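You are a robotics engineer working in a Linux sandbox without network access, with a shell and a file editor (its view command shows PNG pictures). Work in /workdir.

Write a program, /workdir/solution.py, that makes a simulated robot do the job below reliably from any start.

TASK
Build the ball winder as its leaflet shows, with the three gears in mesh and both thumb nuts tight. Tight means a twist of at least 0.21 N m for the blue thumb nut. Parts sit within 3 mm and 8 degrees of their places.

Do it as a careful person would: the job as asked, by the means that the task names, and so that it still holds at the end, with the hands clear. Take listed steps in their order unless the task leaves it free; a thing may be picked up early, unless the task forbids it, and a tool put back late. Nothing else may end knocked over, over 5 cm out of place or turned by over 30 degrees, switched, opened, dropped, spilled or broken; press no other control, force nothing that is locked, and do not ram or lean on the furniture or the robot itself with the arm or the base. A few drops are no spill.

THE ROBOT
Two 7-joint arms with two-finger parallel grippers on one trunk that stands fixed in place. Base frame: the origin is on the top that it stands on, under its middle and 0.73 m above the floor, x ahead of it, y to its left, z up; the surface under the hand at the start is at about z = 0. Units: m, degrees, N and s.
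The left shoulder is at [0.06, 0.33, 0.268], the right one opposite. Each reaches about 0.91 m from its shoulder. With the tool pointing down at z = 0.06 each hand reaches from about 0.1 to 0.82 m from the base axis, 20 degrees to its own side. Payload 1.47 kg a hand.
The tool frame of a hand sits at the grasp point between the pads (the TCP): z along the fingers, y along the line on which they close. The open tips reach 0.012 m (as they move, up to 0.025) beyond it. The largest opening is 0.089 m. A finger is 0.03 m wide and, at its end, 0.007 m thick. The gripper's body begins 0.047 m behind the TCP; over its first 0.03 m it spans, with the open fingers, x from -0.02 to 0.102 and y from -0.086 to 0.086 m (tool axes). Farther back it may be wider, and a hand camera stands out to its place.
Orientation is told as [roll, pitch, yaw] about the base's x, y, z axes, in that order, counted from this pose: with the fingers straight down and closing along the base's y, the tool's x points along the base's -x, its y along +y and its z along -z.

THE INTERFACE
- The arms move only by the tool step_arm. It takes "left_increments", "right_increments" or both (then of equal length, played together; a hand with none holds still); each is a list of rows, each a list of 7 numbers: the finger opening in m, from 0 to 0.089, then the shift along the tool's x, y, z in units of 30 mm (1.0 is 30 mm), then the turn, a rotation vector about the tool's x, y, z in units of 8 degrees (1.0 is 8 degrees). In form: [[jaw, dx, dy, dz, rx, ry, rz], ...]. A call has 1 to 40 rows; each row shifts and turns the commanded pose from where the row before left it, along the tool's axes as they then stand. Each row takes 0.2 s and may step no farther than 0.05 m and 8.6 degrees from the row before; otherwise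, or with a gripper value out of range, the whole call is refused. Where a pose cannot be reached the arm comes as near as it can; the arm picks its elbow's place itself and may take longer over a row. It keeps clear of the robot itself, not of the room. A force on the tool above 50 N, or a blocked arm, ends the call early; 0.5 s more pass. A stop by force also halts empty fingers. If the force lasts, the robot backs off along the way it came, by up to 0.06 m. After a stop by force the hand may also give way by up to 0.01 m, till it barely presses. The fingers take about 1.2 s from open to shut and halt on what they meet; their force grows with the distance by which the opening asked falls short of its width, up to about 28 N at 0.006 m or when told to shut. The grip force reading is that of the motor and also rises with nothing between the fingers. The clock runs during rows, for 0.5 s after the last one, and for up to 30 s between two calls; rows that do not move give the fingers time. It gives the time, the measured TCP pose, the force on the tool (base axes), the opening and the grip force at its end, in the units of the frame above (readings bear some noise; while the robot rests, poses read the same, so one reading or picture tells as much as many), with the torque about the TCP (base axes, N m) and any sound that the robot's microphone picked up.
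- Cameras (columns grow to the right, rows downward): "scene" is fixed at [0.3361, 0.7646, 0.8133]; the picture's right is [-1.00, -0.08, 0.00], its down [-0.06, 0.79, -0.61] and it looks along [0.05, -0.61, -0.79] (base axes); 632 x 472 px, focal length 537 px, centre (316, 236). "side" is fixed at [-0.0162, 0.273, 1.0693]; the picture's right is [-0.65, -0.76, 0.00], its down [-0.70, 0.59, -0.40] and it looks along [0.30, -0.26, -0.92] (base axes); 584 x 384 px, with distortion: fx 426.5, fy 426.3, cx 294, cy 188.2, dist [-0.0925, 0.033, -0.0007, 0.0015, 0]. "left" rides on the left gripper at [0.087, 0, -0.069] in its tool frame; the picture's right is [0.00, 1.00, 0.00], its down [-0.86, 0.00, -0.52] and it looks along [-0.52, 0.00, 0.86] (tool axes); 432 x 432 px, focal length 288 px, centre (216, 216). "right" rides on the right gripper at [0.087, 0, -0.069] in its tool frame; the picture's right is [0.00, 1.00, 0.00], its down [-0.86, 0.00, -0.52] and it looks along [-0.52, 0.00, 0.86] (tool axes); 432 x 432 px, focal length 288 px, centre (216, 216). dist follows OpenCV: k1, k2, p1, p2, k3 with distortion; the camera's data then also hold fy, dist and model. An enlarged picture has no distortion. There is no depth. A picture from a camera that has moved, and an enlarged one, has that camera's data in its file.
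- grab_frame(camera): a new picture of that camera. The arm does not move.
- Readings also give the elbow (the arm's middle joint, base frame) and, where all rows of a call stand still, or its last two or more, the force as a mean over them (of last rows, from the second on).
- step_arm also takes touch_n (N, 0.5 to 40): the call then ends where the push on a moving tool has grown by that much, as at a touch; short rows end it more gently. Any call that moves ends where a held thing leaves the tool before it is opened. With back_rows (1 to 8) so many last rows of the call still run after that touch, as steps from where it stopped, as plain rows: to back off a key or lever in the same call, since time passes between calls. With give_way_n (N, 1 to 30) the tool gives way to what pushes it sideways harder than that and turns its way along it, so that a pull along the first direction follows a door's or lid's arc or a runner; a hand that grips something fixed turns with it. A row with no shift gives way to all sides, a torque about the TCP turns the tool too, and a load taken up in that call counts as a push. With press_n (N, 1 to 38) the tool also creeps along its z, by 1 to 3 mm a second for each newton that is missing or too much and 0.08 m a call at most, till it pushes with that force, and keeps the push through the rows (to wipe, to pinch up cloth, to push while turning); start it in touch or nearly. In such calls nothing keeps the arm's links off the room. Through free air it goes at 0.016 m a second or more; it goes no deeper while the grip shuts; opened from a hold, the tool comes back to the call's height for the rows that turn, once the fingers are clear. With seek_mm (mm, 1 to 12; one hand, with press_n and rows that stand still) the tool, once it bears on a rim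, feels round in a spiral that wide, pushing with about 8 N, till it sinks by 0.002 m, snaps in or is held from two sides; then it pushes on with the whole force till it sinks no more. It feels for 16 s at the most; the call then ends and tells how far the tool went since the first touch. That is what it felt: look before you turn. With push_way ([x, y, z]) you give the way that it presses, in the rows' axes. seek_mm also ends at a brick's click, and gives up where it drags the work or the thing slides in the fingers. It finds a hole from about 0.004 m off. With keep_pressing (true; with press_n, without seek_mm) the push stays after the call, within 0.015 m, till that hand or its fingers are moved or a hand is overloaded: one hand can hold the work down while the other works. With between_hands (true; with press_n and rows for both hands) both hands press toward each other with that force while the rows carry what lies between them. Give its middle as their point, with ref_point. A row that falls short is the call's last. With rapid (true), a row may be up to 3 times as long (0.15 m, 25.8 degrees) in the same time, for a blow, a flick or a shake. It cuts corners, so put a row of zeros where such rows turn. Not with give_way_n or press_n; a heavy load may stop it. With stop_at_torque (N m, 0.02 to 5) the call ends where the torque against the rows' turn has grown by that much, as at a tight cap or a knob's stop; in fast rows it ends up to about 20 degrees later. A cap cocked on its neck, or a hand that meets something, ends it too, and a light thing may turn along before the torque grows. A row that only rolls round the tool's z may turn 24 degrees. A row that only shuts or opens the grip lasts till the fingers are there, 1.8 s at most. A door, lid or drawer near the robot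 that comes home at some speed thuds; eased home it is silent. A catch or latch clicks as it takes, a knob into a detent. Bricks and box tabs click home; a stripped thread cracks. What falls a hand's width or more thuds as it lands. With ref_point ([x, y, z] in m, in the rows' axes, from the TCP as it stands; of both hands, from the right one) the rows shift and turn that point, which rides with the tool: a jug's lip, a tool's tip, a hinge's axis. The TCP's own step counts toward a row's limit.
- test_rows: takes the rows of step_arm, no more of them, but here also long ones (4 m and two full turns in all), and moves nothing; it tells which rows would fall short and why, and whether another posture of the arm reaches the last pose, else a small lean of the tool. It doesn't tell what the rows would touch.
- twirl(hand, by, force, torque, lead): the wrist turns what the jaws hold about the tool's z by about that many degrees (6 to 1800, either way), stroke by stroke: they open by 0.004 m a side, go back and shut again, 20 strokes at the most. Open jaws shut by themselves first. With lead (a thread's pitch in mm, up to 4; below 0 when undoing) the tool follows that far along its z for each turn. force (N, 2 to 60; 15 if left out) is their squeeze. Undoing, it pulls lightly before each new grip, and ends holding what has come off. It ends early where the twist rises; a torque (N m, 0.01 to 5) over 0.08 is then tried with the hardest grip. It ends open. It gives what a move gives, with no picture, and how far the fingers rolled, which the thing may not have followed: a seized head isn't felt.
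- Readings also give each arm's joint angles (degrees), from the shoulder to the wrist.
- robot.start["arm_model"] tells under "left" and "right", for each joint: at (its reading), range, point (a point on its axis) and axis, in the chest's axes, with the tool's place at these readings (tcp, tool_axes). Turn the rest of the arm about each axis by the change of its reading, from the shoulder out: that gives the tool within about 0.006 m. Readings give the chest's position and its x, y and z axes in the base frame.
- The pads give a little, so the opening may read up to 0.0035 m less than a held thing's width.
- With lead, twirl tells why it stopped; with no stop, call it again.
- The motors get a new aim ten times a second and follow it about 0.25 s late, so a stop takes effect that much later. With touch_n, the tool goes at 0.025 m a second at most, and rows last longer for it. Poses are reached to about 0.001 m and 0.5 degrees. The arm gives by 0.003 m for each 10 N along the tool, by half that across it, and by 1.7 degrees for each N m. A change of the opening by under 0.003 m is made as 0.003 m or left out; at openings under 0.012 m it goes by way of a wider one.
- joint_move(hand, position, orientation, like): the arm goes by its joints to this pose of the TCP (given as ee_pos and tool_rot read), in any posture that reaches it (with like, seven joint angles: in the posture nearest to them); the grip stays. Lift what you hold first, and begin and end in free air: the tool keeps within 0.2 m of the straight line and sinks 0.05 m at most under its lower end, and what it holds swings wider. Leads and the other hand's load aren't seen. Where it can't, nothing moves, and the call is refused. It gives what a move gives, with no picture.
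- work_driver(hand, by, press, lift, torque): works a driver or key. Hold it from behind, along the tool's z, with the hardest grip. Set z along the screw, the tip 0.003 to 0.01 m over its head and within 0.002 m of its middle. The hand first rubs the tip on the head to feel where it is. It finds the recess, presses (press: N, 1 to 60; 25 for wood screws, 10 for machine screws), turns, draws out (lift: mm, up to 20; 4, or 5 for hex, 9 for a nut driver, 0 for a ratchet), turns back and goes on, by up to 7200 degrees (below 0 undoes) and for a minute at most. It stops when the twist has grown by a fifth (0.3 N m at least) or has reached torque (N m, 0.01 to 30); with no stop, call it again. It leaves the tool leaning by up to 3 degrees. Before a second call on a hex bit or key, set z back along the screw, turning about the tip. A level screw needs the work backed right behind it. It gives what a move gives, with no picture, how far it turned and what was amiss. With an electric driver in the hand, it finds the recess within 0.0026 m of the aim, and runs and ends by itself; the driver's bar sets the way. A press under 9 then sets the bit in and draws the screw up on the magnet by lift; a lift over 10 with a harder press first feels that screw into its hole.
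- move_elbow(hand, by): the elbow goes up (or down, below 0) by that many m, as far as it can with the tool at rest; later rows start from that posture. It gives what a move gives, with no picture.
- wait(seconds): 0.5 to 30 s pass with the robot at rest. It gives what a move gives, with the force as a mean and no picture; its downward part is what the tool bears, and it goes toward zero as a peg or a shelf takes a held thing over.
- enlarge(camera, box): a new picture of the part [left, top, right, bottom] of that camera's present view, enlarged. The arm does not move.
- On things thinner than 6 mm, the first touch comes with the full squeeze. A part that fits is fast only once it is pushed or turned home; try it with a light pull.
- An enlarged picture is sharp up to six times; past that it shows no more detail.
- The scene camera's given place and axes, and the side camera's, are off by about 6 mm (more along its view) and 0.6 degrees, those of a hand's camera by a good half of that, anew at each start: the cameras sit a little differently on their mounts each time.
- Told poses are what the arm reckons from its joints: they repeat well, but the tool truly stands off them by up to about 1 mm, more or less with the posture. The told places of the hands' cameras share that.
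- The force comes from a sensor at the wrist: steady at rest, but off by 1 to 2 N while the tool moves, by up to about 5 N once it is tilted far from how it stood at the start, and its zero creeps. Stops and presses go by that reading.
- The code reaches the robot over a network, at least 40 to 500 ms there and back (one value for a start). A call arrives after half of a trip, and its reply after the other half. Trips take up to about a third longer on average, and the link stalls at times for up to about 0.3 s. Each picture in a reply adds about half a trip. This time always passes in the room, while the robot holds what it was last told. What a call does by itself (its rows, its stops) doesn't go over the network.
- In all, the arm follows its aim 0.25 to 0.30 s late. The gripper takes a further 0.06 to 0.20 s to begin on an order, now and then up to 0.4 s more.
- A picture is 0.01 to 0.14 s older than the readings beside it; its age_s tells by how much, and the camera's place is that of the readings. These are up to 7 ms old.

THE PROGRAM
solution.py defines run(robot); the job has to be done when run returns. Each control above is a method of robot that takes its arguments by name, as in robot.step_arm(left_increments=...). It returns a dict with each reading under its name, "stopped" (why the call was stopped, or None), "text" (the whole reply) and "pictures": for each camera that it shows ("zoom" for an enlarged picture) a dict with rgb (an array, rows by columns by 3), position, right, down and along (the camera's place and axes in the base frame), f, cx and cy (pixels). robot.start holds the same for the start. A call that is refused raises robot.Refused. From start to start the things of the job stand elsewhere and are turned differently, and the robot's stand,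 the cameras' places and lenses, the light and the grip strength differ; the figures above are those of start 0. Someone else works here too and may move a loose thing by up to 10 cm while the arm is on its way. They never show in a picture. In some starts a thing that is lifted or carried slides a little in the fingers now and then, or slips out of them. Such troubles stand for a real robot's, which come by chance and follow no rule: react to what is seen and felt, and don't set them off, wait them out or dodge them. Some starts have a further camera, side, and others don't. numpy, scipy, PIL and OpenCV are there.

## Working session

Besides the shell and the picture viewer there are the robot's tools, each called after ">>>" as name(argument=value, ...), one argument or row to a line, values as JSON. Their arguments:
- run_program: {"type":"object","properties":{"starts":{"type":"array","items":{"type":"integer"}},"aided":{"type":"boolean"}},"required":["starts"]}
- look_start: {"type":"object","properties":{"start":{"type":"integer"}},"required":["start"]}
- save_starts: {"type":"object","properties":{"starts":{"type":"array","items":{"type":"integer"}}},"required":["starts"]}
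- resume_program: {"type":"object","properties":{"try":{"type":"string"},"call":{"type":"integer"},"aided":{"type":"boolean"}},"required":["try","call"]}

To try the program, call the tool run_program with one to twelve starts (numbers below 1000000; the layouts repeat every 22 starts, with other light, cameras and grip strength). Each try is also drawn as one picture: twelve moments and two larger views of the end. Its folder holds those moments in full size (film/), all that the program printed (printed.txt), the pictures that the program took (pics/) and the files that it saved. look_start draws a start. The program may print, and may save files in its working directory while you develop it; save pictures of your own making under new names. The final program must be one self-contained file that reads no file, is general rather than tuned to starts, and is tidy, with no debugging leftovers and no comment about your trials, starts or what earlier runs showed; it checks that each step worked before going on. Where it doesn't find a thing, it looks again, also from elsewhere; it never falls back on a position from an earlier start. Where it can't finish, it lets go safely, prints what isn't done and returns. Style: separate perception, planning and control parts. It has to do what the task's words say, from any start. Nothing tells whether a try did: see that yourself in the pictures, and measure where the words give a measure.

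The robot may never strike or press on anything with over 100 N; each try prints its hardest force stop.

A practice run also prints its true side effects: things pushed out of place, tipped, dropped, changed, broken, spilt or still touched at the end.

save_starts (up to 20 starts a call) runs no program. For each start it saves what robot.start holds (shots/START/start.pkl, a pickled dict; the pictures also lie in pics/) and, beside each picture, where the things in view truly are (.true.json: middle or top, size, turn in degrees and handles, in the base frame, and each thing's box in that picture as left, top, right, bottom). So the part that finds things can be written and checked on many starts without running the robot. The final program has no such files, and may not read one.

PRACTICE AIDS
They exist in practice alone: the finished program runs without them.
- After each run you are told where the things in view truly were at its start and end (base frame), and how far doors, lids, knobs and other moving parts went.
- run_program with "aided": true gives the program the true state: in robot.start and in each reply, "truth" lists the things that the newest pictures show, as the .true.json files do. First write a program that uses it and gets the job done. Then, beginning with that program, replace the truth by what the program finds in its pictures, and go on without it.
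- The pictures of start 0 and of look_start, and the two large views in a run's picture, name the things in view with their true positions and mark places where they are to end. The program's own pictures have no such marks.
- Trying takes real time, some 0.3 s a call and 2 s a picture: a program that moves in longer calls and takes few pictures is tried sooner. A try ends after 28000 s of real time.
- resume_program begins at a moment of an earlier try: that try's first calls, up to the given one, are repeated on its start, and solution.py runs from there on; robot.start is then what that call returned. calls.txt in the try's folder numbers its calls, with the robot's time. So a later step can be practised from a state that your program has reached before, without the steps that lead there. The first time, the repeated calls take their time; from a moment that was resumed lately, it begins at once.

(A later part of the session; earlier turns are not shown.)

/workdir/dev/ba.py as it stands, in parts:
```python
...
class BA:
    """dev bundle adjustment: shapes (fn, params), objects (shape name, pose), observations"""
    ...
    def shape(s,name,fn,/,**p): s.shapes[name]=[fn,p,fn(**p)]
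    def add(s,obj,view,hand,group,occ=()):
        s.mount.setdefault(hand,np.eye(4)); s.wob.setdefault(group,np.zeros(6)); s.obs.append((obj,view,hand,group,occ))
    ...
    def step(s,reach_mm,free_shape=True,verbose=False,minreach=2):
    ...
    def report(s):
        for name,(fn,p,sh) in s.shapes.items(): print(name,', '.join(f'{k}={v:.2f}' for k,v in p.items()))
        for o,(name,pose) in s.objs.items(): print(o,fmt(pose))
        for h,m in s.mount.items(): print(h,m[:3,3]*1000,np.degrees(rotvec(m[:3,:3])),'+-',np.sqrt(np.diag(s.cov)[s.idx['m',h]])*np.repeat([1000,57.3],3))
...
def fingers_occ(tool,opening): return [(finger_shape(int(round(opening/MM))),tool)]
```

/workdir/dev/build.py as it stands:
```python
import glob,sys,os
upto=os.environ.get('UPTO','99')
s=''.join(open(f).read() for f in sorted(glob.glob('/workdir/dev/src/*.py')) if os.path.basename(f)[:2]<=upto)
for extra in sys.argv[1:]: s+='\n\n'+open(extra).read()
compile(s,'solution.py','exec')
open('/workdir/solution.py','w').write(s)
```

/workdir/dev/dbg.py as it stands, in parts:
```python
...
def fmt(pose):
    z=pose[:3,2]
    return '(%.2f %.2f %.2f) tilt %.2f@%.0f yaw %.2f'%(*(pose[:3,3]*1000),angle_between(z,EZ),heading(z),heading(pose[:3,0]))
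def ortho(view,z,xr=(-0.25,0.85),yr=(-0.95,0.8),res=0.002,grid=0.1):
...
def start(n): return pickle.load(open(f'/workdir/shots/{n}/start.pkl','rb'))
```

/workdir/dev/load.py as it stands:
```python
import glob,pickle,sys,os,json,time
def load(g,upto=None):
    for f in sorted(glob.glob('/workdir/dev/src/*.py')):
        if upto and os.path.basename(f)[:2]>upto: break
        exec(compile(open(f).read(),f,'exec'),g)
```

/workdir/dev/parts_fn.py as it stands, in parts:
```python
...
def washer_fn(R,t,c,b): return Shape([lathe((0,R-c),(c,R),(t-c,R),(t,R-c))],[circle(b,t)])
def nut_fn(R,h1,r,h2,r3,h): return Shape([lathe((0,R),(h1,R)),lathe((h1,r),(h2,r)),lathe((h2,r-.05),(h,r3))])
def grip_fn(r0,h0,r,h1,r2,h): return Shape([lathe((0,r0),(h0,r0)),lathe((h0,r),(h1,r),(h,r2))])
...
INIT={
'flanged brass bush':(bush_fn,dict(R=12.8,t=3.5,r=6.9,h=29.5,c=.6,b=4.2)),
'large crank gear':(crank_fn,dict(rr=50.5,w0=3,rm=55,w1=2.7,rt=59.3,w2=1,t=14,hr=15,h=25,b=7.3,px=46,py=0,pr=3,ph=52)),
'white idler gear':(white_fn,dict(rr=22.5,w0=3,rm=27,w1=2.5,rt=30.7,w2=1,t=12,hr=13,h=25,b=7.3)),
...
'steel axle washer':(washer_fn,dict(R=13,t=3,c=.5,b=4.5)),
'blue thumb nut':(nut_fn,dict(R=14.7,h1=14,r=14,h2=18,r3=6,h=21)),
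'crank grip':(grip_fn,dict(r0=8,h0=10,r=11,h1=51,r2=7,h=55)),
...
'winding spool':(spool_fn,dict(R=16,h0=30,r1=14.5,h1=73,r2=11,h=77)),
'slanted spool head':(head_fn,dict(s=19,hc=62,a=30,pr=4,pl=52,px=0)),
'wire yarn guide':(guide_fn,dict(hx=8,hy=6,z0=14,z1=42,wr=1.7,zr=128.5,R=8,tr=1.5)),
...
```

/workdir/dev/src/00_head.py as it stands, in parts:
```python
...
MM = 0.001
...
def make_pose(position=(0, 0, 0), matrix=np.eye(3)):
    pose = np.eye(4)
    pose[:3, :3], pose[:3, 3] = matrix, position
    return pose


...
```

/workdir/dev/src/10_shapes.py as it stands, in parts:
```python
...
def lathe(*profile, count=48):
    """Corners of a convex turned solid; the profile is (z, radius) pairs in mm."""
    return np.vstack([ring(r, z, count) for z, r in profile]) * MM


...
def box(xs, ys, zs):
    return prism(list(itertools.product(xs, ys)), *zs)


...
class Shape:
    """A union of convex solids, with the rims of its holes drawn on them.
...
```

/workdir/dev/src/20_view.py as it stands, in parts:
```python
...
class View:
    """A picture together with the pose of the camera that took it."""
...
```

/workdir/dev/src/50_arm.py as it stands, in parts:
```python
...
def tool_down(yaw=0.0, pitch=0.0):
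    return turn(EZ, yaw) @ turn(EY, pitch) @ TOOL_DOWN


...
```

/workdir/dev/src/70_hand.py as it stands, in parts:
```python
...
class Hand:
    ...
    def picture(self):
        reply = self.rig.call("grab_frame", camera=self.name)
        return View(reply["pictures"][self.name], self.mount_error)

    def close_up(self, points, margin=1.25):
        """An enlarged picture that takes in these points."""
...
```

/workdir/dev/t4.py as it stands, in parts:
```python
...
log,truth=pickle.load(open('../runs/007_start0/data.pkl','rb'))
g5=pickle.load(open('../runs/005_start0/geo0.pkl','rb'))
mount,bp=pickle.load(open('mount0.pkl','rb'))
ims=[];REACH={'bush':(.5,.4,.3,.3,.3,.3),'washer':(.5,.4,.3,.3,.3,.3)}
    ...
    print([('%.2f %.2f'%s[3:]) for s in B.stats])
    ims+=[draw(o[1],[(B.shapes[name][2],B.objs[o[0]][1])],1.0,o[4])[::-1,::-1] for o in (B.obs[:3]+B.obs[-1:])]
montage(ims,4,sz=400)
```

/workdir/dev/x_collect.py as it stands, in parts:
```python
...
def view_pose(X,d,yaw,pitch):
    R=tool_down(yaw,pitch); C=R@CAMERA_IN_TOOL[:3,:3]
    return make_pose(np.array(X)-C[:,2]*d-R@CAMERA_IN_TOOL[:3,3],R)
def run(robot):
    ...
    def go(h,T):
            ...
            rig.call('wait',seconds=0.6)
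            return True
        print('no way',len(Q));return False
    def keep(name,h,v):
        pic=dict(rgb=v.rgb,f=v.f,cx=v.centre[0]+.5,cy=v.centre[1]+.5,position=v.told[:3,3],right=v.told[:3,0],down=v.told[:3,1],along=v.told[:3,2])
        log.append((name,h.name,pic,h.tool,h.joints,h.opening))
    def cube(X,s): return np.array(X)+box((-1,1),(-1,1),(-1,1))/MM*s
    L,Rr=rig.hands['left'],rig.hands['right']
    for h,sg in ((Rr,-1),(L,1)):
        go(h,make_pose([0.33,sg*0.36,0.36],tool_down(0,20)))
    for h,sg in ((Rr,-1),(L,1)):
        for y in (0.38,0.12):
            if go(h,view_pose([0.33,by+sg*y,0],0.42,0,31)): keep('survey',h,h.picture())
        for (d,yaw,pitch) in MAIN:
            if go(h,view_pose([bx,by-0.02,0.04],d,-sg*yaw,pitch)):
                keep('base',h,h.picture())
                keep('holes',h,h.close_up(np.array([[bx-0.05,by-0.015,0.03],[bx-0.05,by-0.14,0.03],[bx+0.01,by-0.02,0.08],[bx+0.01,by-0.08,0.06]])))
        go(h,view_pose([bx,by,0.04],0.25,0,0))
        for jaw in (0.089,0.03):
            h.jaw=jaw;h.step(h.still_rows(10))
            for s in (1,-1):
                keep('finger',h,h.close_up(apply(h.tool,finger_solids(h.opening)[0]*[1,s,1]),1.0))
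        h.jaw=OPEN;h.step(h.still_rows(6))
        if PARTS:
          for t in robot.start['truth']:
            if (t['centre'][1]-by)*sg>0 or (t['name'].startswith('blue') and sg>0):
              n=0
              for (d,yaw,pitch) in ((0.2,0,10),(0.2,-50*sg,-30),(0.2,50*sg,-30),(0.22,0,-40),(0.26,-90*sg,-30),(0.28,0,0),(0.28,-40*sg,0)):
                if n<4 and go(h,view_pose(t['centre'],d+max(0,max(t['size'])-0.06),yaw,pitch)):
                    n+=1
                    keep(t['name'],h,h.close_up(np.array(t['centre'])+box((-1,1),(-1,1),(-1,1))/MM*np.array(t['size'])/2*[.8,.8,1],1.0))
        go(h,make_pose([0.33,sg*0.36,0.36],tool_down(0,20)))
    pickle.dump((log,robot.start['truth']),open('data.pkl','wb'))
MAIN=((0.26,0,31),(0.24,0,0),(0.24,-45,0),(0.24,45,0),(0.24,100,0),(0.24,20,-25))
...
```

View /workdir/v/a.png

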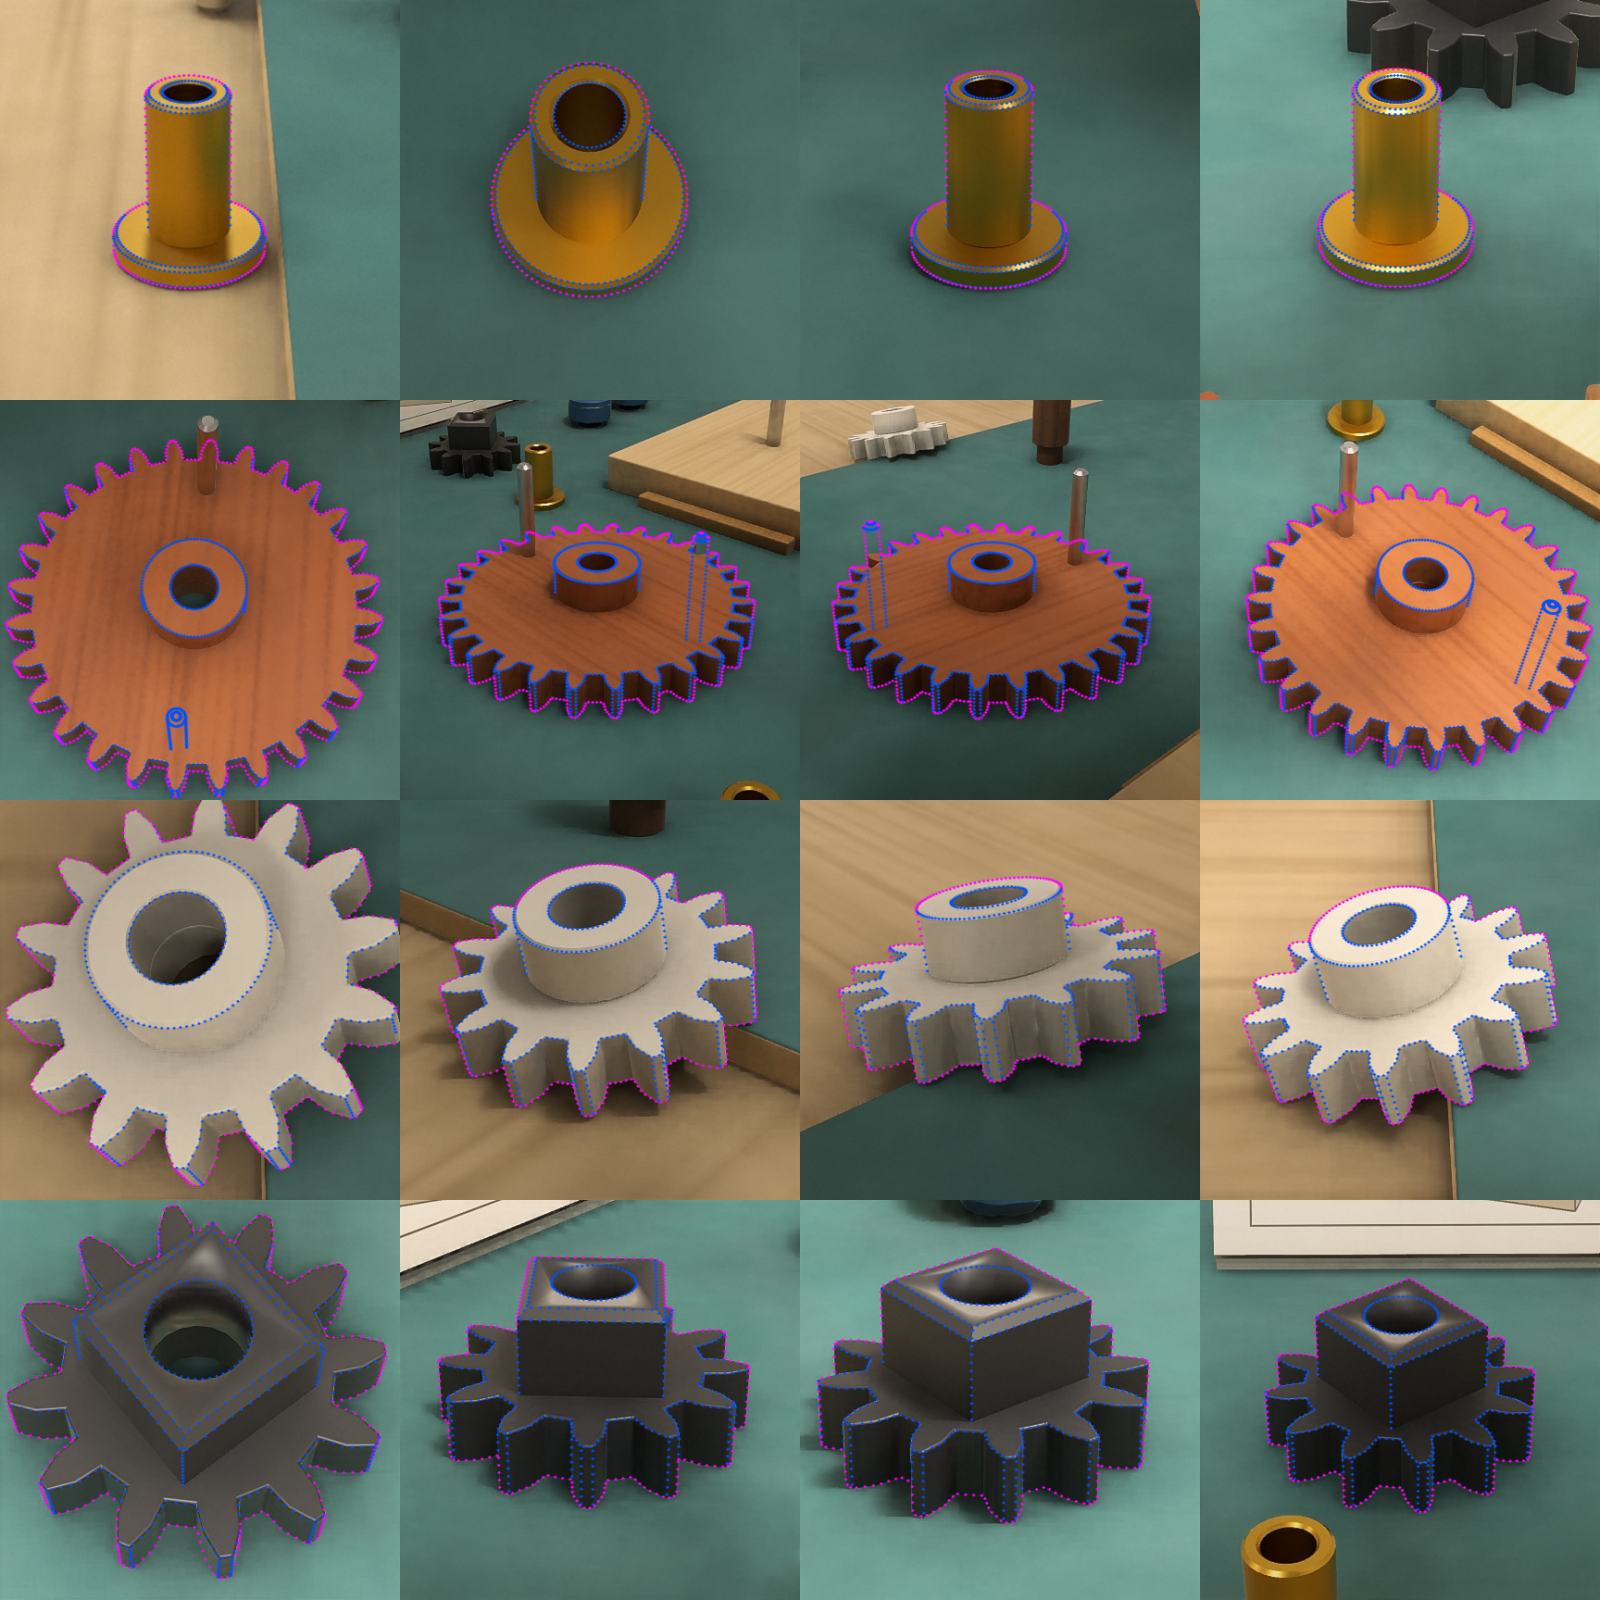

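```bash
cd /workdir/dev; sed -i 's/px=46,py=0,pr=3,ph=52/px=-44,py=0,pr=3,ph=51/' parts_fn.py; python3 t4.py large washer nut grip post; cp ../v/a.png ../v/b.png; python3 t4.py disc winding head guide
```

```text
large crank gear rr=50.37, w0=2.89, rm=54.42, w1=2.53, rt=57.93, w2=0.93, t=11.16, hr=15.63, h=23.58, b=7.09, px=-42.68, py=0.38, pr=2.54, ph=49.83
0 (336.20 287.07 10.32) tilt 0.00@133 yaw 174.43
['0.26 0.75', '0.29 0.71', '0.28 0.70', '0.31 0.73', '0.19 0.77', '0.27 0.77']
steel axle washer R=12.69, t=2.95, c=0.59, b=4.33
0 (225.14 129.83 17.36) tilt 0.00@115 yaw -90.44
1 (225.00 69.40 17.46) tilt 0.00@102 yaw -90.22
['0.35 0.72', '0.40 0.69', '0.46 0.67', '0.46 0.65', '0.35 0.73', '0.42 0.65', '0.42 0.65', '0.46 0.66', '0.45 0.72', '0.30 0.70']
blue thumb nut R=14.19, h1=11.03, r=14.17, h2=13.81, r3=8.89, h=17.41
0 (503.88 50.45 14.67) tilt 0.00@149 yaw 96.35
['0.42 0.59', '0.54 0.52', '0.35 0.61', '0.35 0.61', '0.39 0.68', '0.48 0.54']
crank grip r0=7.69, h0=11.77, r=10.65, h1=48.15, r2=6.80, h=53.01
0 (474.18 398.30 10.93) tilt 0.00@153 yaw -111.03
['0.26 0.74', '0.21 0.77', '0.23 0.77', '0.26 0.78', '0.22 0.95', '0.26 0.77']
green tension post r0=3.88, h0=14.12, R=7.81, h1=17.50, h2=21.93, r=5.57, h3=33.66, h4=37.52, h5=47.27, r5=5.85, h=49.25
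1 (427.89 -244.09 10.17) tilt 0.00@123 yaw 65.35
0 (175.08 98.74 1.60) tilt 0.00@130 yaw 62.24
['0.34 0.52', '0.46 0.51', '0.47 0.53', '0.40 0.43', '0.38 0.66', '0.41 0.67', '0.40 0.57', '0.36 0.56', '0.31 0.59', '0.36 0.63']
spool disc R=39.06, t=3.73, r=10.79, h=18.59, b=4.13
0 (485.05 -96.26 9.59) tilt 0.00@167 yaw 122.75
['0.44 0.78', '0.39 0.84', '0.39 0.81', '0.37 0.84', '0.25 0.95', '0.36 0.82']
winding spool R=15.78, h0=36.52, r1=14.34, h1=69.75, r2=10.80, h=74.88
0 (264.81 -373.85 10.41) tilt 0.00@146 yaw 126.16
['0.33 0.76', '0.27 0.78', '0.36 0.87', '0.28 0.65']
slanted spool head s=18.41, hc=60.12, a=25.15, pr=3.78, pl=51.76, px=1.99
0 (195.34 -273.10 10.28) tilt 0.00@15 yaw 131.53
['0.34 0.71', '0.33 0.52']
wire yarn guide hx=7.55, hy=5.33, z0=15.26, z1=44.00, wr=1.93, zr=126.14, R=7.83, tr=1.26
0 (335.13 -339.91 11.93) tilt 0.00@154 yaw -90.00
['0.41 0.54', '0.43 0.47', '0.36 0.62', '0.34 0.60', '0.38 0.52', '0.41 0.47']
```

View /workdir/v/b.png

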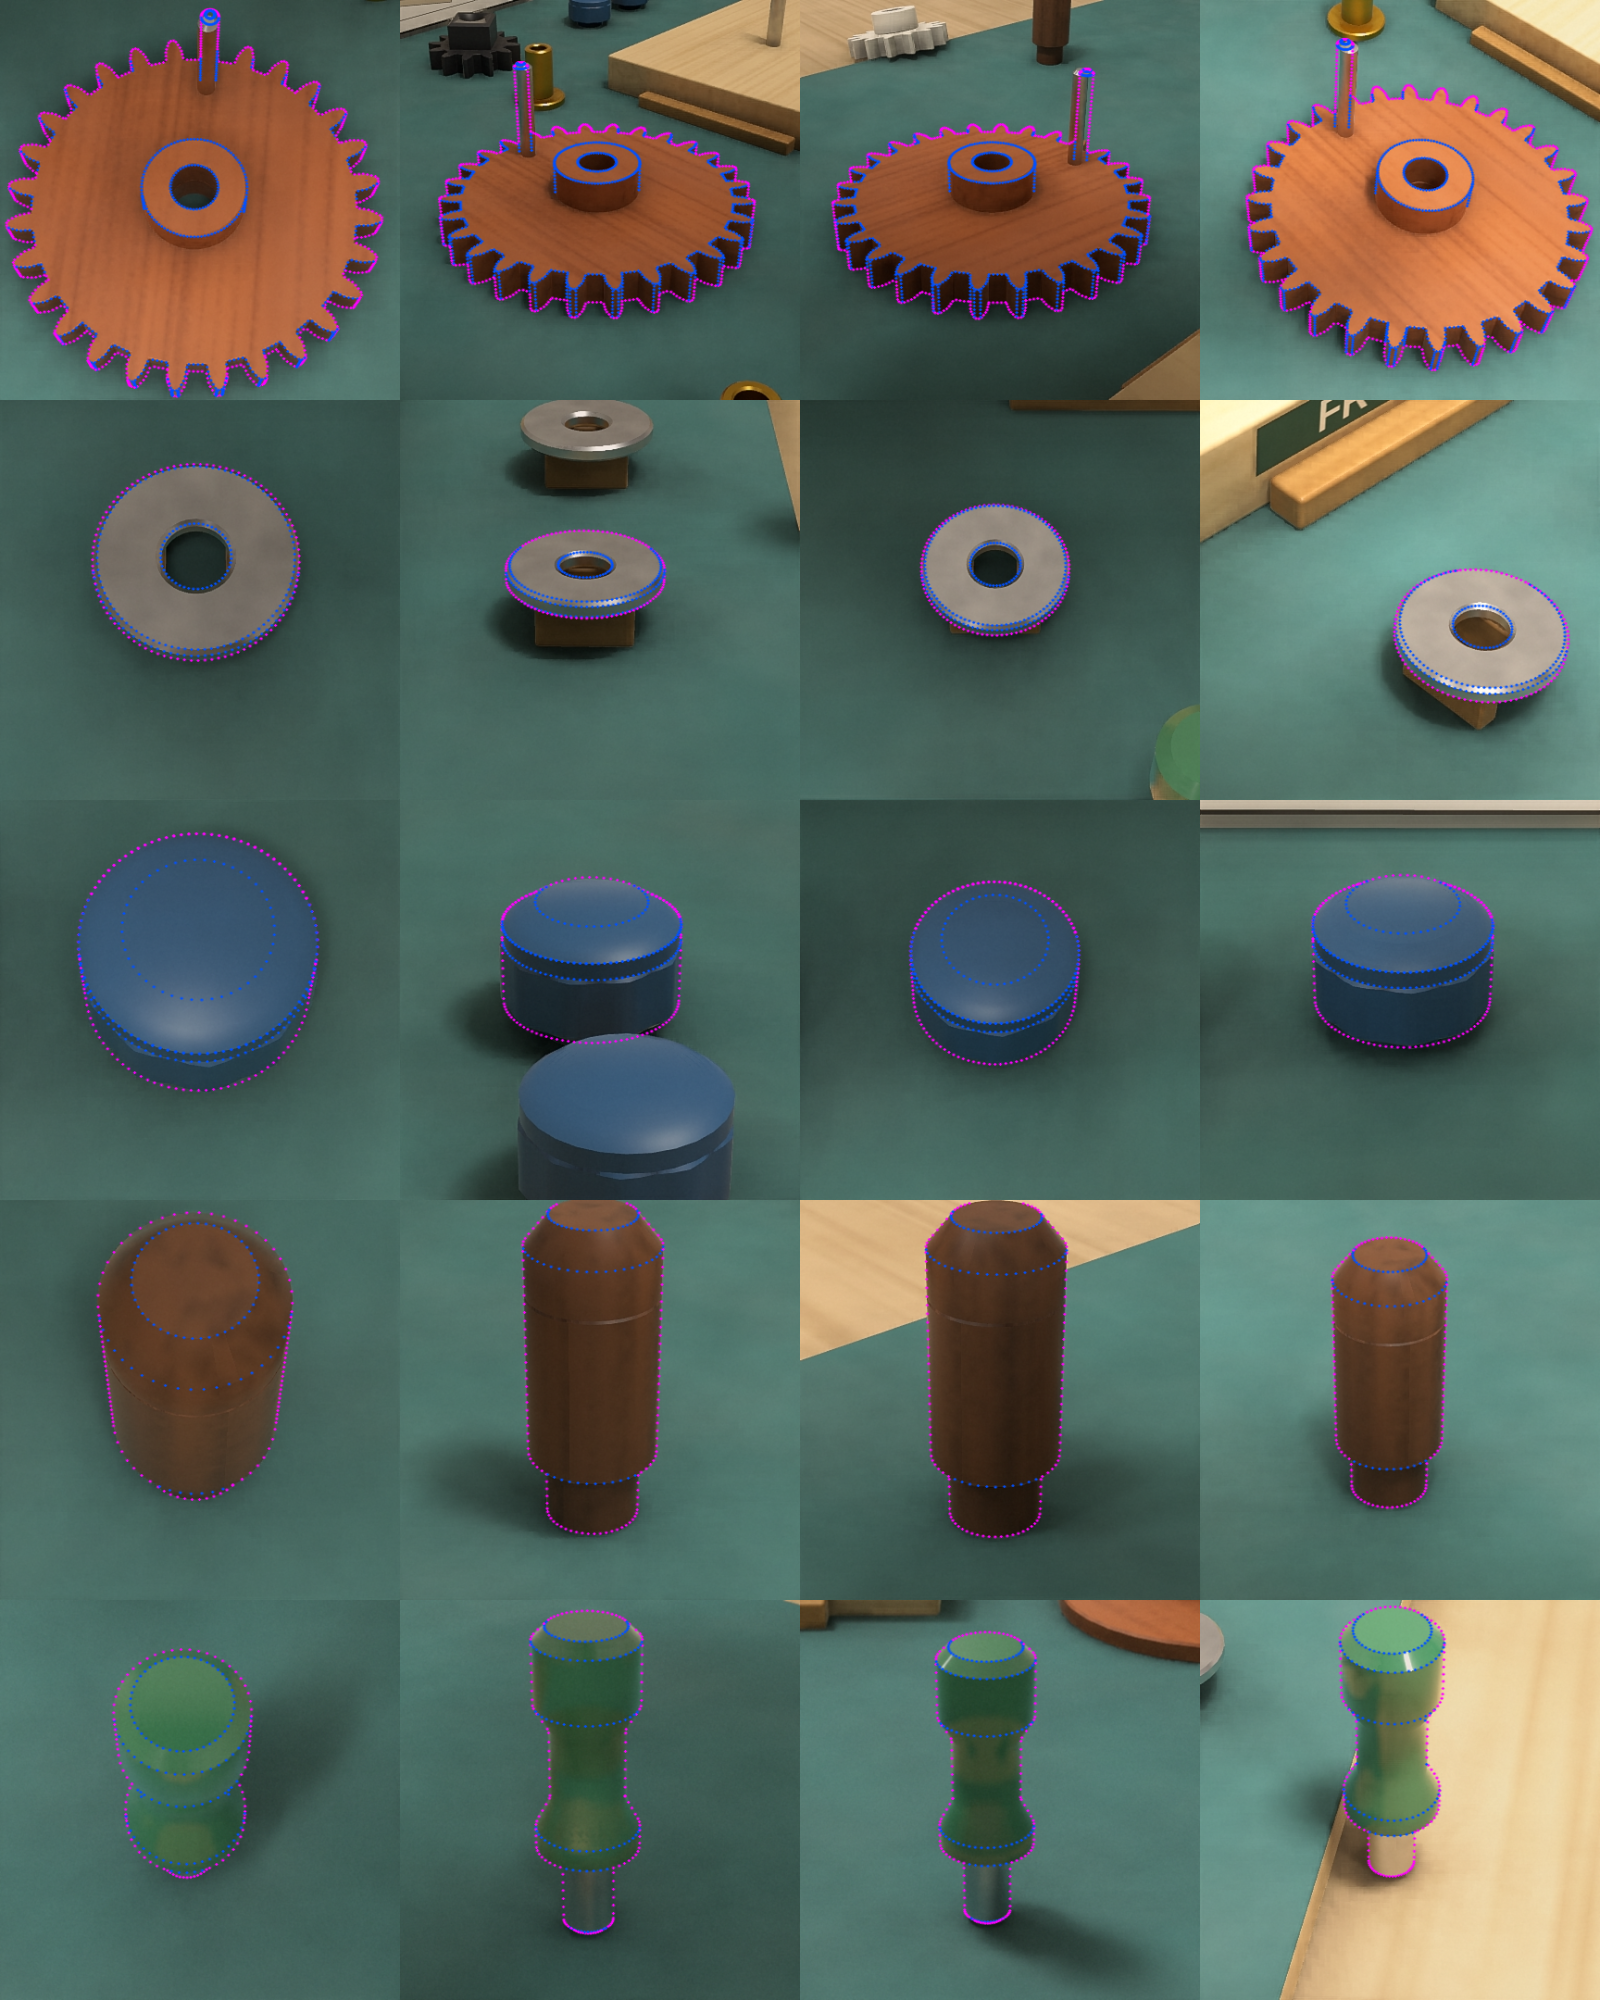

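View /workdir/v/a.png

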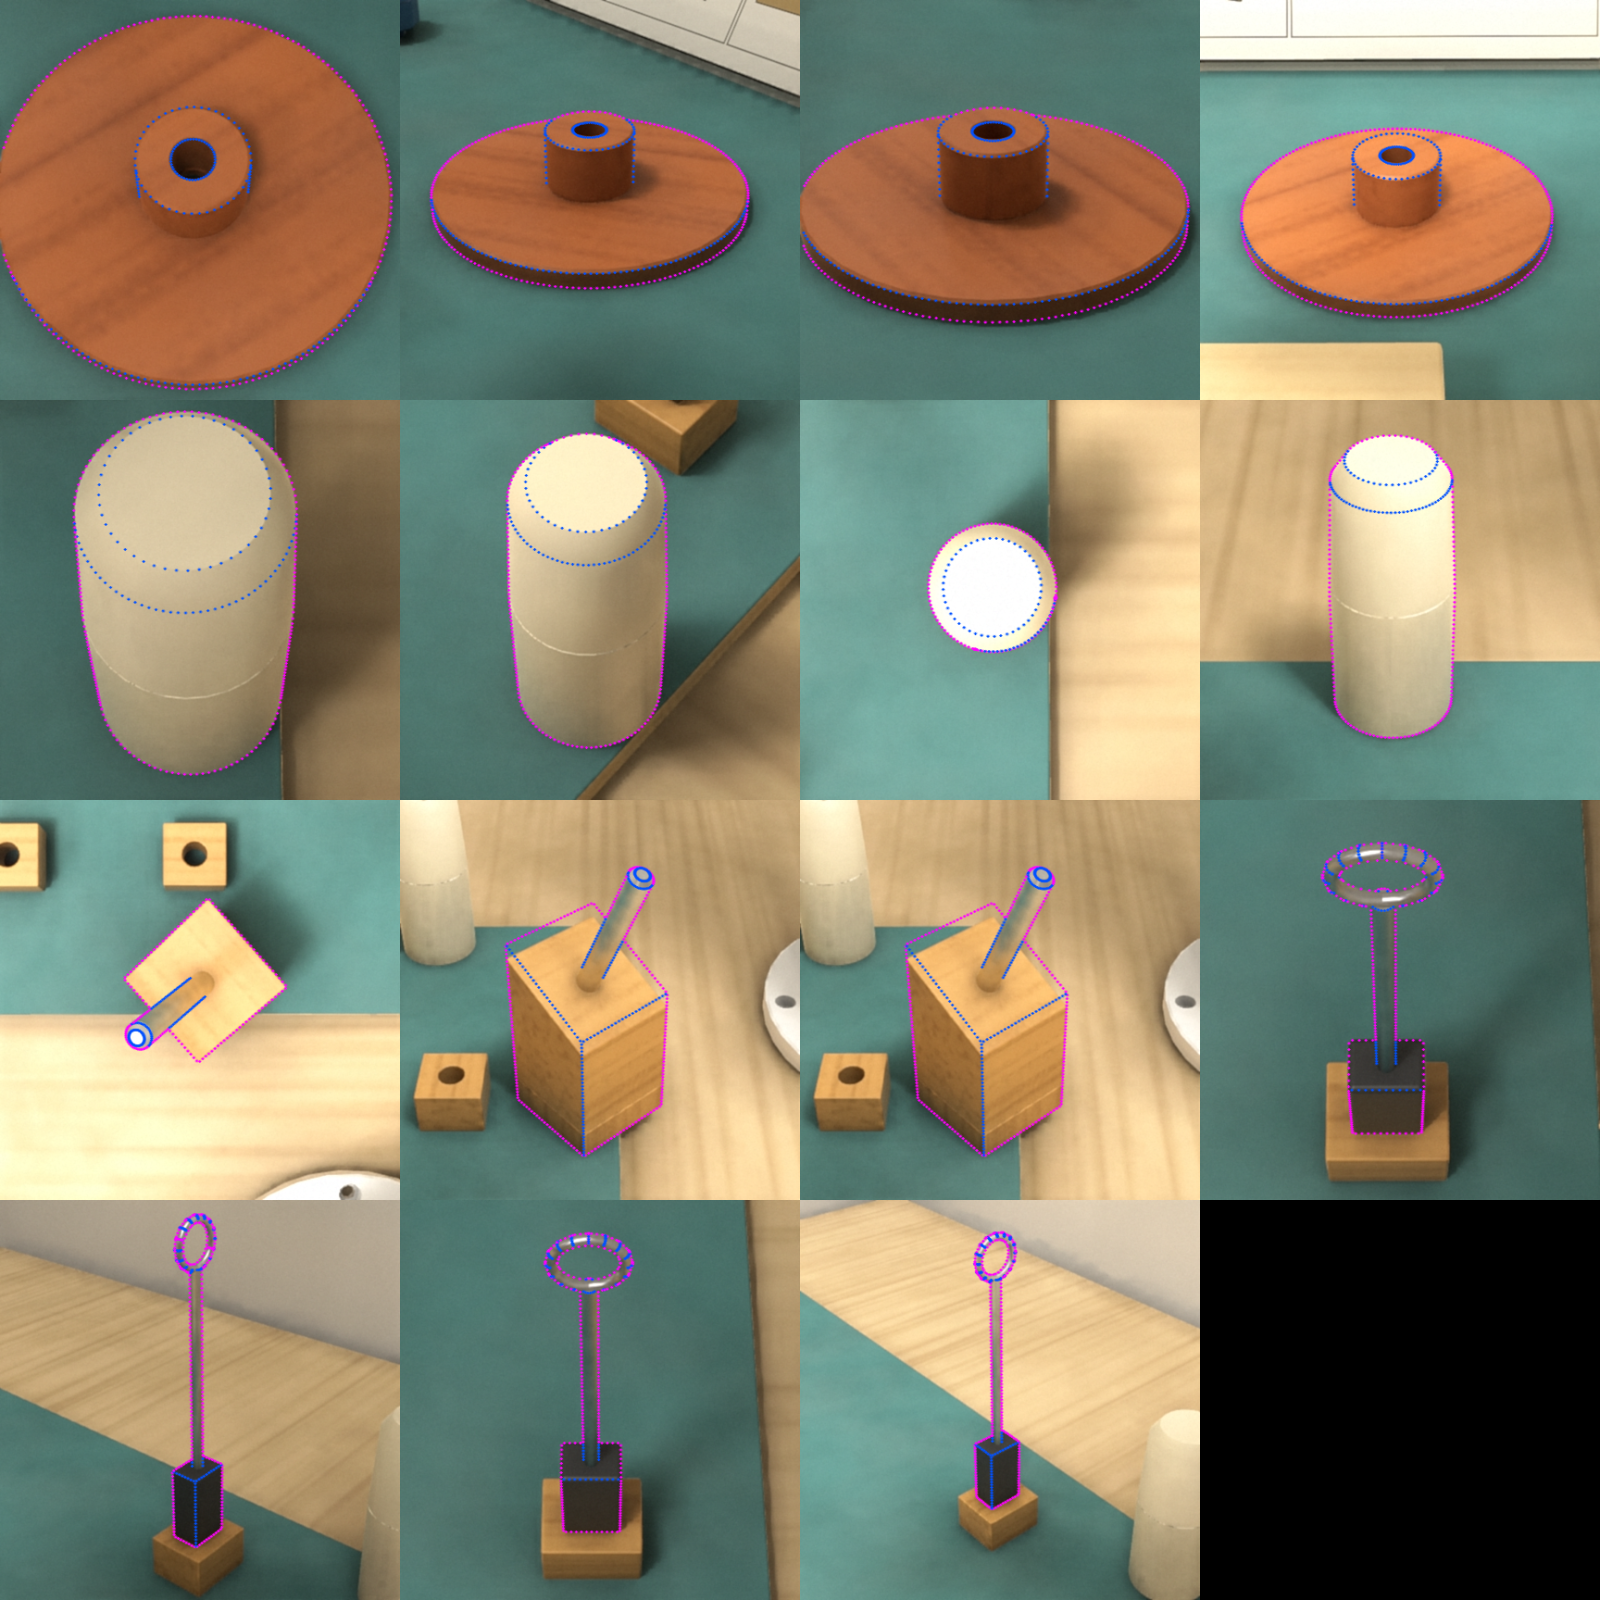

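```bash
cd /workdir/dev; cat > x_c2.py <<'E'
exec_src=None
E
python3 - <<'E'
s=open('/workdir/dev/x_collect.py').read()
a=s.index("    for h,sg in ((Rr,-1),(L,1)):\n        for y in")
b=s.index("    pickle.dump")
new='''    for h,sg in ((Rr,-1),(L,1)):
        for (d,yaw,pitch,X) in ((0.42,0,31,(0,0)),(0.16,0,20,(0,-0.06)),(0.15,30,-10,(-0.03,-0.08)),(0.36,30,-20,(0,0)),(0.17,-30,0,(0,0.07)),(0.3,0,31,(-0.1,0.1)),(0.3,0,31,(0.1,-0.1))):
            if go(h,view_pose([bx+X[0],by+X[1],0.04],d,-sg*yaw,pitch)):
                keep('base',h,h.picture())
                keep('holes',h,h.close_up(np.array([[bx-0.05,by-0.015,0.03],[bx-0.05,by-0.14,0.03],[bx+0.01,by-0.02,0.08],[bx+0.01,by-0.08,0.06]])))
        for t in robot.start['truth']:
            if ((t['centre'][1]-by)*sg>0 or (t['name'].startswith('blue') and sg>0)) and t['name'].split()[-1] in ('head','nut','spool','disc') or (t['name'].startswith('large') and sg>0):
              n=0
              for (d,yaw,pitch) in ((0.18,0,20),(0.2,-50*sg,-45),(0.2,50*sg,-45),(0.2,0,-50),(0.22,-100*sg,-40),(0.22,100*sg,-40),(0.22,150*sg,-30),(0.22,-150*sg,-30),(0.36,0,0),(0.28,-40*sg,0),(0.28,-90*sg,0),(0.28,90*sg,0),(0.28,180*sg,0)):
                if n<6 and go(h,view_pose(t['centre'],d+max(0,max(t['size'])-0.06),yaw,pitch)):
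                    n+=1
                    keep(t['name'],h,h.close_up(np.array(t['centre'])+box((-1,1),(-1,1),(-1,1))/MM*np.array(t['size'])/2*[.8,.8,1],1.0))
        go(h,make_pose([0.33,sg*0.36,0.36],tool_down(0,20)))
'''
open('/workdir/dev/x_c2.py','w').write(s[:a]+new+s[b:])
E
python3 build.py x_c2.py
```

```text
(no output)
```

>>> run_program(
  starts=[0],
  aided=true,
)

```text
start 0: the program ran to its end; ended at 265 s after 217 calls; force stops 0; side effects: none; picture: runs/008_start0/film.png
truly, at the start (base frame, m): flanged brass bush middle [0.232, 0.357, 0.024], turned -105.0 degrees; flanged brass bush middle [0.431, 0.221, 0.024], turned -127.0 degrees; flanged brass bush middle [0.17, -0.012, 0.015], turned -179.0 degrees; large crank gear middle [0.336, 0.287, 0.035], turned 174.0 degrees; white idler gear middle [0.419, 0.481, 0.019], turned -95.0 degrees; black spool gear middle [0.502, 0.204, 0.023], turned 38.0 degrees; steel axle washer middle [0.225, 0.13, 0.019], turned -90.0 degrees; steel axle washer middle [0.225, 0.07, 0.019], turned -90.0 degrees; crank grip middle [0.474, 0.398, 0.037], turned -114.0 degrees; slanted spool head middle [0.193, -0.27, 0.064], turned 132.0 degrees; spool disc middle [0.485, -0.096, 0.019], turned 123.0 degrees; winding spool middle [0.265, -0.374, 0.048], turned 123.0 degrees; wire yarn guide middle [0.335, -0.34, 0.08], turned -90.0 degrees; green tension post middle [0.175, 0.099, 0.026], turned 56.0 degrees; green tension post middle [0.428, -0.244, 0.035], turned 66.0 degrees; blue thumb nut middle [0.504, 0.051, 0.02], turned 95.0 degrees
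truly, at the end (base frame, m): flanged brass bush middle [0.232, 0.357, 0.024], turned -105.0 degrees; flanged brass bush middle [0.431, 0.221, 0.024], turned -127.0 degrees; flanged brass bush middle [0.17, -0.012, 0.015], turned -179.0 degrees; large crank gear middle [0.336, 0.287, 0.035], turned 174.0 degrees; white idler gear middle [0.419, 0.481, 0.019], turned -95.0 degrees; black spool gear middle [0.502, 0.204, 0.023], turned 38.0 degrees; steel axle washer middle [0.225, 0.13, 0.019], turned -90.0 degrees; steel axle washer middle [0.225, 0.07, 0.019], turned -90.0 degrees; crank grip middle [0.474, 0.398, 0.037], turned -114.0 degrees; slanted spool head middle [0.193, -0.27, 0.064], turned 132.0 degrees; spool disc middle [0.485, -0.096, 0.019], turned 123.0 degrees; winding spool middle [0.265, -0.374, 0.048], turned 123.0 degrees; wire yarn guide middle [0.335, -0.34, 0.08], turned -90.0 degrees; green tension post middle [0.175, 0.099, 0.026], turned 56.0 degrees; green tension post middle [0.428, -0.244, 0.035], turned 66.0 degrees; blue thumb nut middle [0.504, 0.051, 0.02], turned 95.0 degrees
blocked
blocked
posture off [-2.  0.  3. -0. -1.  0.  1.] [ 58.  20.  -1. 111.   0.  50. -93.]
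posture off [-2.  0.  2. -0. -1.  0.  1.] [  25.   33.    2.   70.   13.  105. -153.]
blocked
blocked
blocked
blocked
posture off [-4.  0.  4.  0.  0. -0. -0.] [ 60.  -3.   2. 135. -11.  87. -13.]
posture off [ 5. -0. -5.  0. -1.  0.  1.] [ 34.  -9.  -5. 135.  -2.  84.  -1.]
route 2 0.02
route 3 0.04
posture off [-4.  0.  0.  0.  0. -1. -4.] [143. -86.  -8. 142. -10. 123. -43.]
blocked
route 3 0.21
posture off [ 2. -0. -1.  0. -1.  0.  2.] [  1. -75.  -5. 156.  -5.  99.  89.]
posture off [-2.  1.  3. -0. -1.  0.  1.] [   7.   28.   20.   97.   -1.   74. -153.]
route 2 0.06
blocked
blocked
route 2 0.03
route 3 0.05
posture off [-1.  0.  2. -1. -2.  1.  1.] [ 52.  60. -10.  50. -13. 104. -35.]
blocked
blocked
route 2 0.01
posture off [-2. -1.  2. -0.  1.  0. -1.] [-54. -34.  44. 153.  17.  74. 153.]
blocked
blocked
blocked
blocked
blocked
route 3 0.08
posture off [-2.  0.  2. -0. -0.  0.  0.] [ -6.  -5.  15. 136.  -9.  77. -17.]
route 2 0.04
posture off [-2.  0.  1.  0.  1. -0. -2.] [-19. -67.  -7. 161.  -7.  85. 119.]
blocked
blocked
posture off [ 1. -0. -4.  1.  2. -0. -1.] [  34.   50.    0.   42.   18.  113. -143.]
blocked
blocked
route 2 0.03
posture off [-3.  0.  3. -0. -0.  0.  0.] [ 40.  13.   6. 120. -22.  82. -23.]
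route 2 0.05
blocked
blocked
blocked
route 3 0.13
posture off [ 2.  0. -2. -0.  1.  1. -0.] [ -2.  20.  10. 121.  48.  53.  53.]
no way 0
blocked
blocked
posture off [-2.  0.  2. -0.  0.  0. -1.] [  39.   -6.    0.  119.    0.   68. -141.]
posture off [ 2.  0. -2. -0.  0.  0. -0.] [ 55.   8. -30. 115.   5.  58. 113.]
```

```bash
cd /workdir/dev; cat > t5.py <<'E'
from load import *; load(globals()); exec(open('dbg.py').read()); exec(open('ba.py').read())
np.set_printoptions(precision=2,suppress=True,linewidth=150)
B=BA()
mount,bp=pickle.load(open('mount0.pkl','rb'))
k=1.024
B.shape('base',base_fn,**{a:v*k for a,v in dict(hx=68.07,hy=141.13,t=19,ax=9.79,y1=69.96,y2=-12.57,y3=-63.94,h1=45.04,h3=28.41,r=3.81,c=1,px=-50.62,p1=-38.98,p2=-79.84,pr=4.26,gx=-44.78,gy=-122.64,ghx=4.31,ghy=6.23).items()})
B.objs['base']=('base',bp)
B.mount={h:m@make_pose([0,0,-0.0056]) for h,m in mount.items()}
g=0
for f in ('007','008'):
  log,truth=pickle.load(open(f'../runs/{f}_start0/data.pkl','rb'))
  for name,h,pic,tool,q,op in log:
    if name=='base': g+=1
    if name in('base','holes'): B.add('base',View(pic),h,g,fingers_occ(tool,op))
for r in (3,2,2,1): B.step(r,False)
for r in (2,2,1,1,1,1,.5,.5,.5,.5,.3,.3,.3,.3): B.step(r)
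B.report()
print(np.std([w[:3]*1000 for w in B.wob.values()],0),np.std([np.degrees(w[3:]) for w in B.wob.values()],0))
print([('%.2f %.2f'%s[3:]) for s in B.stats])
pickle.dump((B.mount,B.objs['base'][1]),open('mount1.pkl','wb'))
E
python3 t5.py
```

```text
base hx=69.87, hy=144.90, t=18.55, ax=10.10, y1=71.82, y2=-12.91, y3=-65.66, h1=46.30, h3=29.12, r=3.92, c=1.01, px=-51.97, p1=-40.05, p2=-82.03, pr=4.38, gx=-45.96, gy=-125.97, ghx=4.41, ghy=6.41
base (344.53 39.61 29.20) tilt 0.13@128 yaw -0.03
right [-2.46 -4.42 -7.41] [-0.22  0.08  0.14] +- [0.31 0.35 0.46 0.05 0.05 0.06]
left [-0.01 -3.41 -1.1 ] [ 0.28 -0.22 -0.15] +- [0.3  0.34 0.45 0.04 0.05 0.06]
[0.2  0.21 0.19] [0.01 0.02 0.01]
['0.40 0.70', '0.30 0.92', '0.30 0.77', '0.31 0.78', '0.45 0.68', '0.38 0.70', '0.42 0.65', '0.40 0.71', '0.30 0.72', '0.30 0.84', '0.32 0.69', '0.24 0.75', '0.31 0.84', '0.25 0.93', '0.27 0.81', '0.29 0.83', '0.38 0.71', '0.32 0.80', '0.40 0.74', '0.20 0.80', '0.25 0.85', '0.23 0.80', '0.27 0.72', '0.18 0.75', '0.38 0.69', '0.33 0.85', '0.36 0.68', '0.21 0.76', '0.46 0.70', '0.24 0.78', '0.46 0.76', '0.44 0.81', '0.64 0.63', '0.36 0.87', '0.21 0.76', '0.30 0.91', '0.30 0.74', '0.20 0.74', '0.29 0.82', '0.43 0.63', '0.52 0.75', '0.31 0.89', '0.51 0.70', '0.29 0.90']
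```

```bash
cd /workdir/dev; python3 - <<'E'
s=open('t4.py').read()
s=s.replace("g5=pickle","log+=pickle.load(open('../runs/008_start0/data.pkl','rb'))[0]\ng5=pickle").replace('mount0','mount1')
s=s.replace("(B.obs[:3]+B.obs[-1:])","(B.obs[-8:] if name.split()[-1] in('nut','head') else [])")
open('t4.py','w').write(s)
s=open('parts_fn.py').read()
s=s.replace("dict(R=12.8,t=3.5,r=6.9,h=29.5,c=.6,b=4.2)","dict(R=13,t=4,r=7,h=30,c=.6,b=4.25)").replace("px=-44,py=0,pr=3,ph=51","px=-43,py=0,pr=3,ph=52")
s=s.replace("def nut_fn(R,h1,r,h2,r3,h): return Shape([lathe((0,R),(h1,R)),lathe((h1,r),(h2,r)),lathe((h2,r-.05),(h,r3))])","def nut_fn(r0,h0,R,h1,r,h2,r3,h): return Shape([lathe((0,r0),(h0,r0)),lathe((h0,R),(h1,R)),lathe((h1,r),(h2,r),(h,r3))])")
s=s.replace("dict(R=14.7,h1=14,r=14,h2=18,r3=6,h=21)","dict(r0=9,h0=5,R=14.6,h1=16,r=14.5,h2=19,r3=6,h=21)")
s=s.replace("dict(s=19,hc=62,a=30,pr=4,pl=52,px=0)","dict(s=19,hc=60,a=25,pr=4,pl=53,px=0)")
open('parts_fn.py','w').write(s)
E
python3 t4.py bush large white black washer nut grip post disc winding head guide | grep -v "^\["
```

```text
flanged brass bush R=12.98, t=4.00, r=6.99, h=30.00, c=0.59, b=4.19
2 (170.24 -11.24 -0.03) tilt 0.00@87 yaw -178.07
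0 (232.17 357.36 9.70) tilt 0.00@172 yaw -105.72
1 (431.11 220.66 9.70) tilt 0.00@157 yaw -125.57
large crank gear rr=51.55, w0=2.95, rm=55.68, w1=2.59, rt=59.28, w2=0.96, t=11.49, hr=16.00, h=24.29, b=7.25, px=-40.98, py=-0.02, pr=2.97, ph=51.67
0 (335.92 286.80 9.86) tilt 0.00@143 yaw 174.39
white idler gear rr=23.52, w0=2.87, rm=27.51, w1=2.61, rt=31.31, w2=0.98, t=11.54, hr=14.03, h=24.42, b=7.31
0 (419.35 477.90 7.99) tilt 13.66@91 yaw -81.55
black spool gear rr=19.52, w0=2.85, rm=23.57, w1=2.54, rt=27.27, w2=0.92, t=11.52, s=12.02, hs=25.71, s2=10.50, h=27.24, b=7.22, a=-0.01
0 (502.04 203.47 10.02) tilt 0.00@176 yaw 38.21
steel axle washer R=13.02, t=3.02, c=0.61, b=4.43
0 (225.02 129.79 17.38) tilt 0.00@113 yaw -90.06
1 (224.76 69.55 17.76) tilt 0.00@113 yaw -90.29
blue thumb nut r0=7.15, h0=5.47, R=14.52, h1=16.12, r=14.49, h2=19.05, r3=11.56, h=21.31
0 (503.76 50.29 9.86) tilt 0.00@124 yaw 96.05
crank grip r0=7.91, h0=12.12, r=10.96, h1=49.58, r2=7.00, h=54.56
0 (474.14 398.31 10.19) tilt 0.00@145 yaw -111.61
green tension post r0=3.97, h0=14.49, R=8.02, h1=17.86, h2=22.42, r=5.72, h3=34.54, h4=38.48, h5=48.49, r5=6.00, h=50.53
1 (427.68 -243.93 9.75) tilt 0.00@100 yaw 54.93
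0 (175.09 98.67 0.93) tilt 0.00@131 yaw 54.64
spool disc R=40.04, t=3.91, r=11.03, h=19.19, b=4.25
0 (484.98 -96.19 9.35) tilt 0.00@-142 yaw 122.93
winding spool R=16.12, h0=40.15, r1=14.61, h1=71.36, r2=11.05, h=76.48
0 (264.75 -373.77 9.87) tilt 0.00@170 yaw 126.42
slanted spool head s=18.87, hc=55.67, a=25.05, pr=3.95, pl=57.65, px=-0.07
0 (195.44 -272.97 9.68) tilt 0.00@91 yaw 131.59
wire yarn guide hx=7.68, hy=5.42, z0=14.17, z1=43.46, wr=1.97, zr=127.10, R=7.99, tr=1.28
0 (334.79 -340.08 12.19) tilt 0.00@156 yaw -90.06
```

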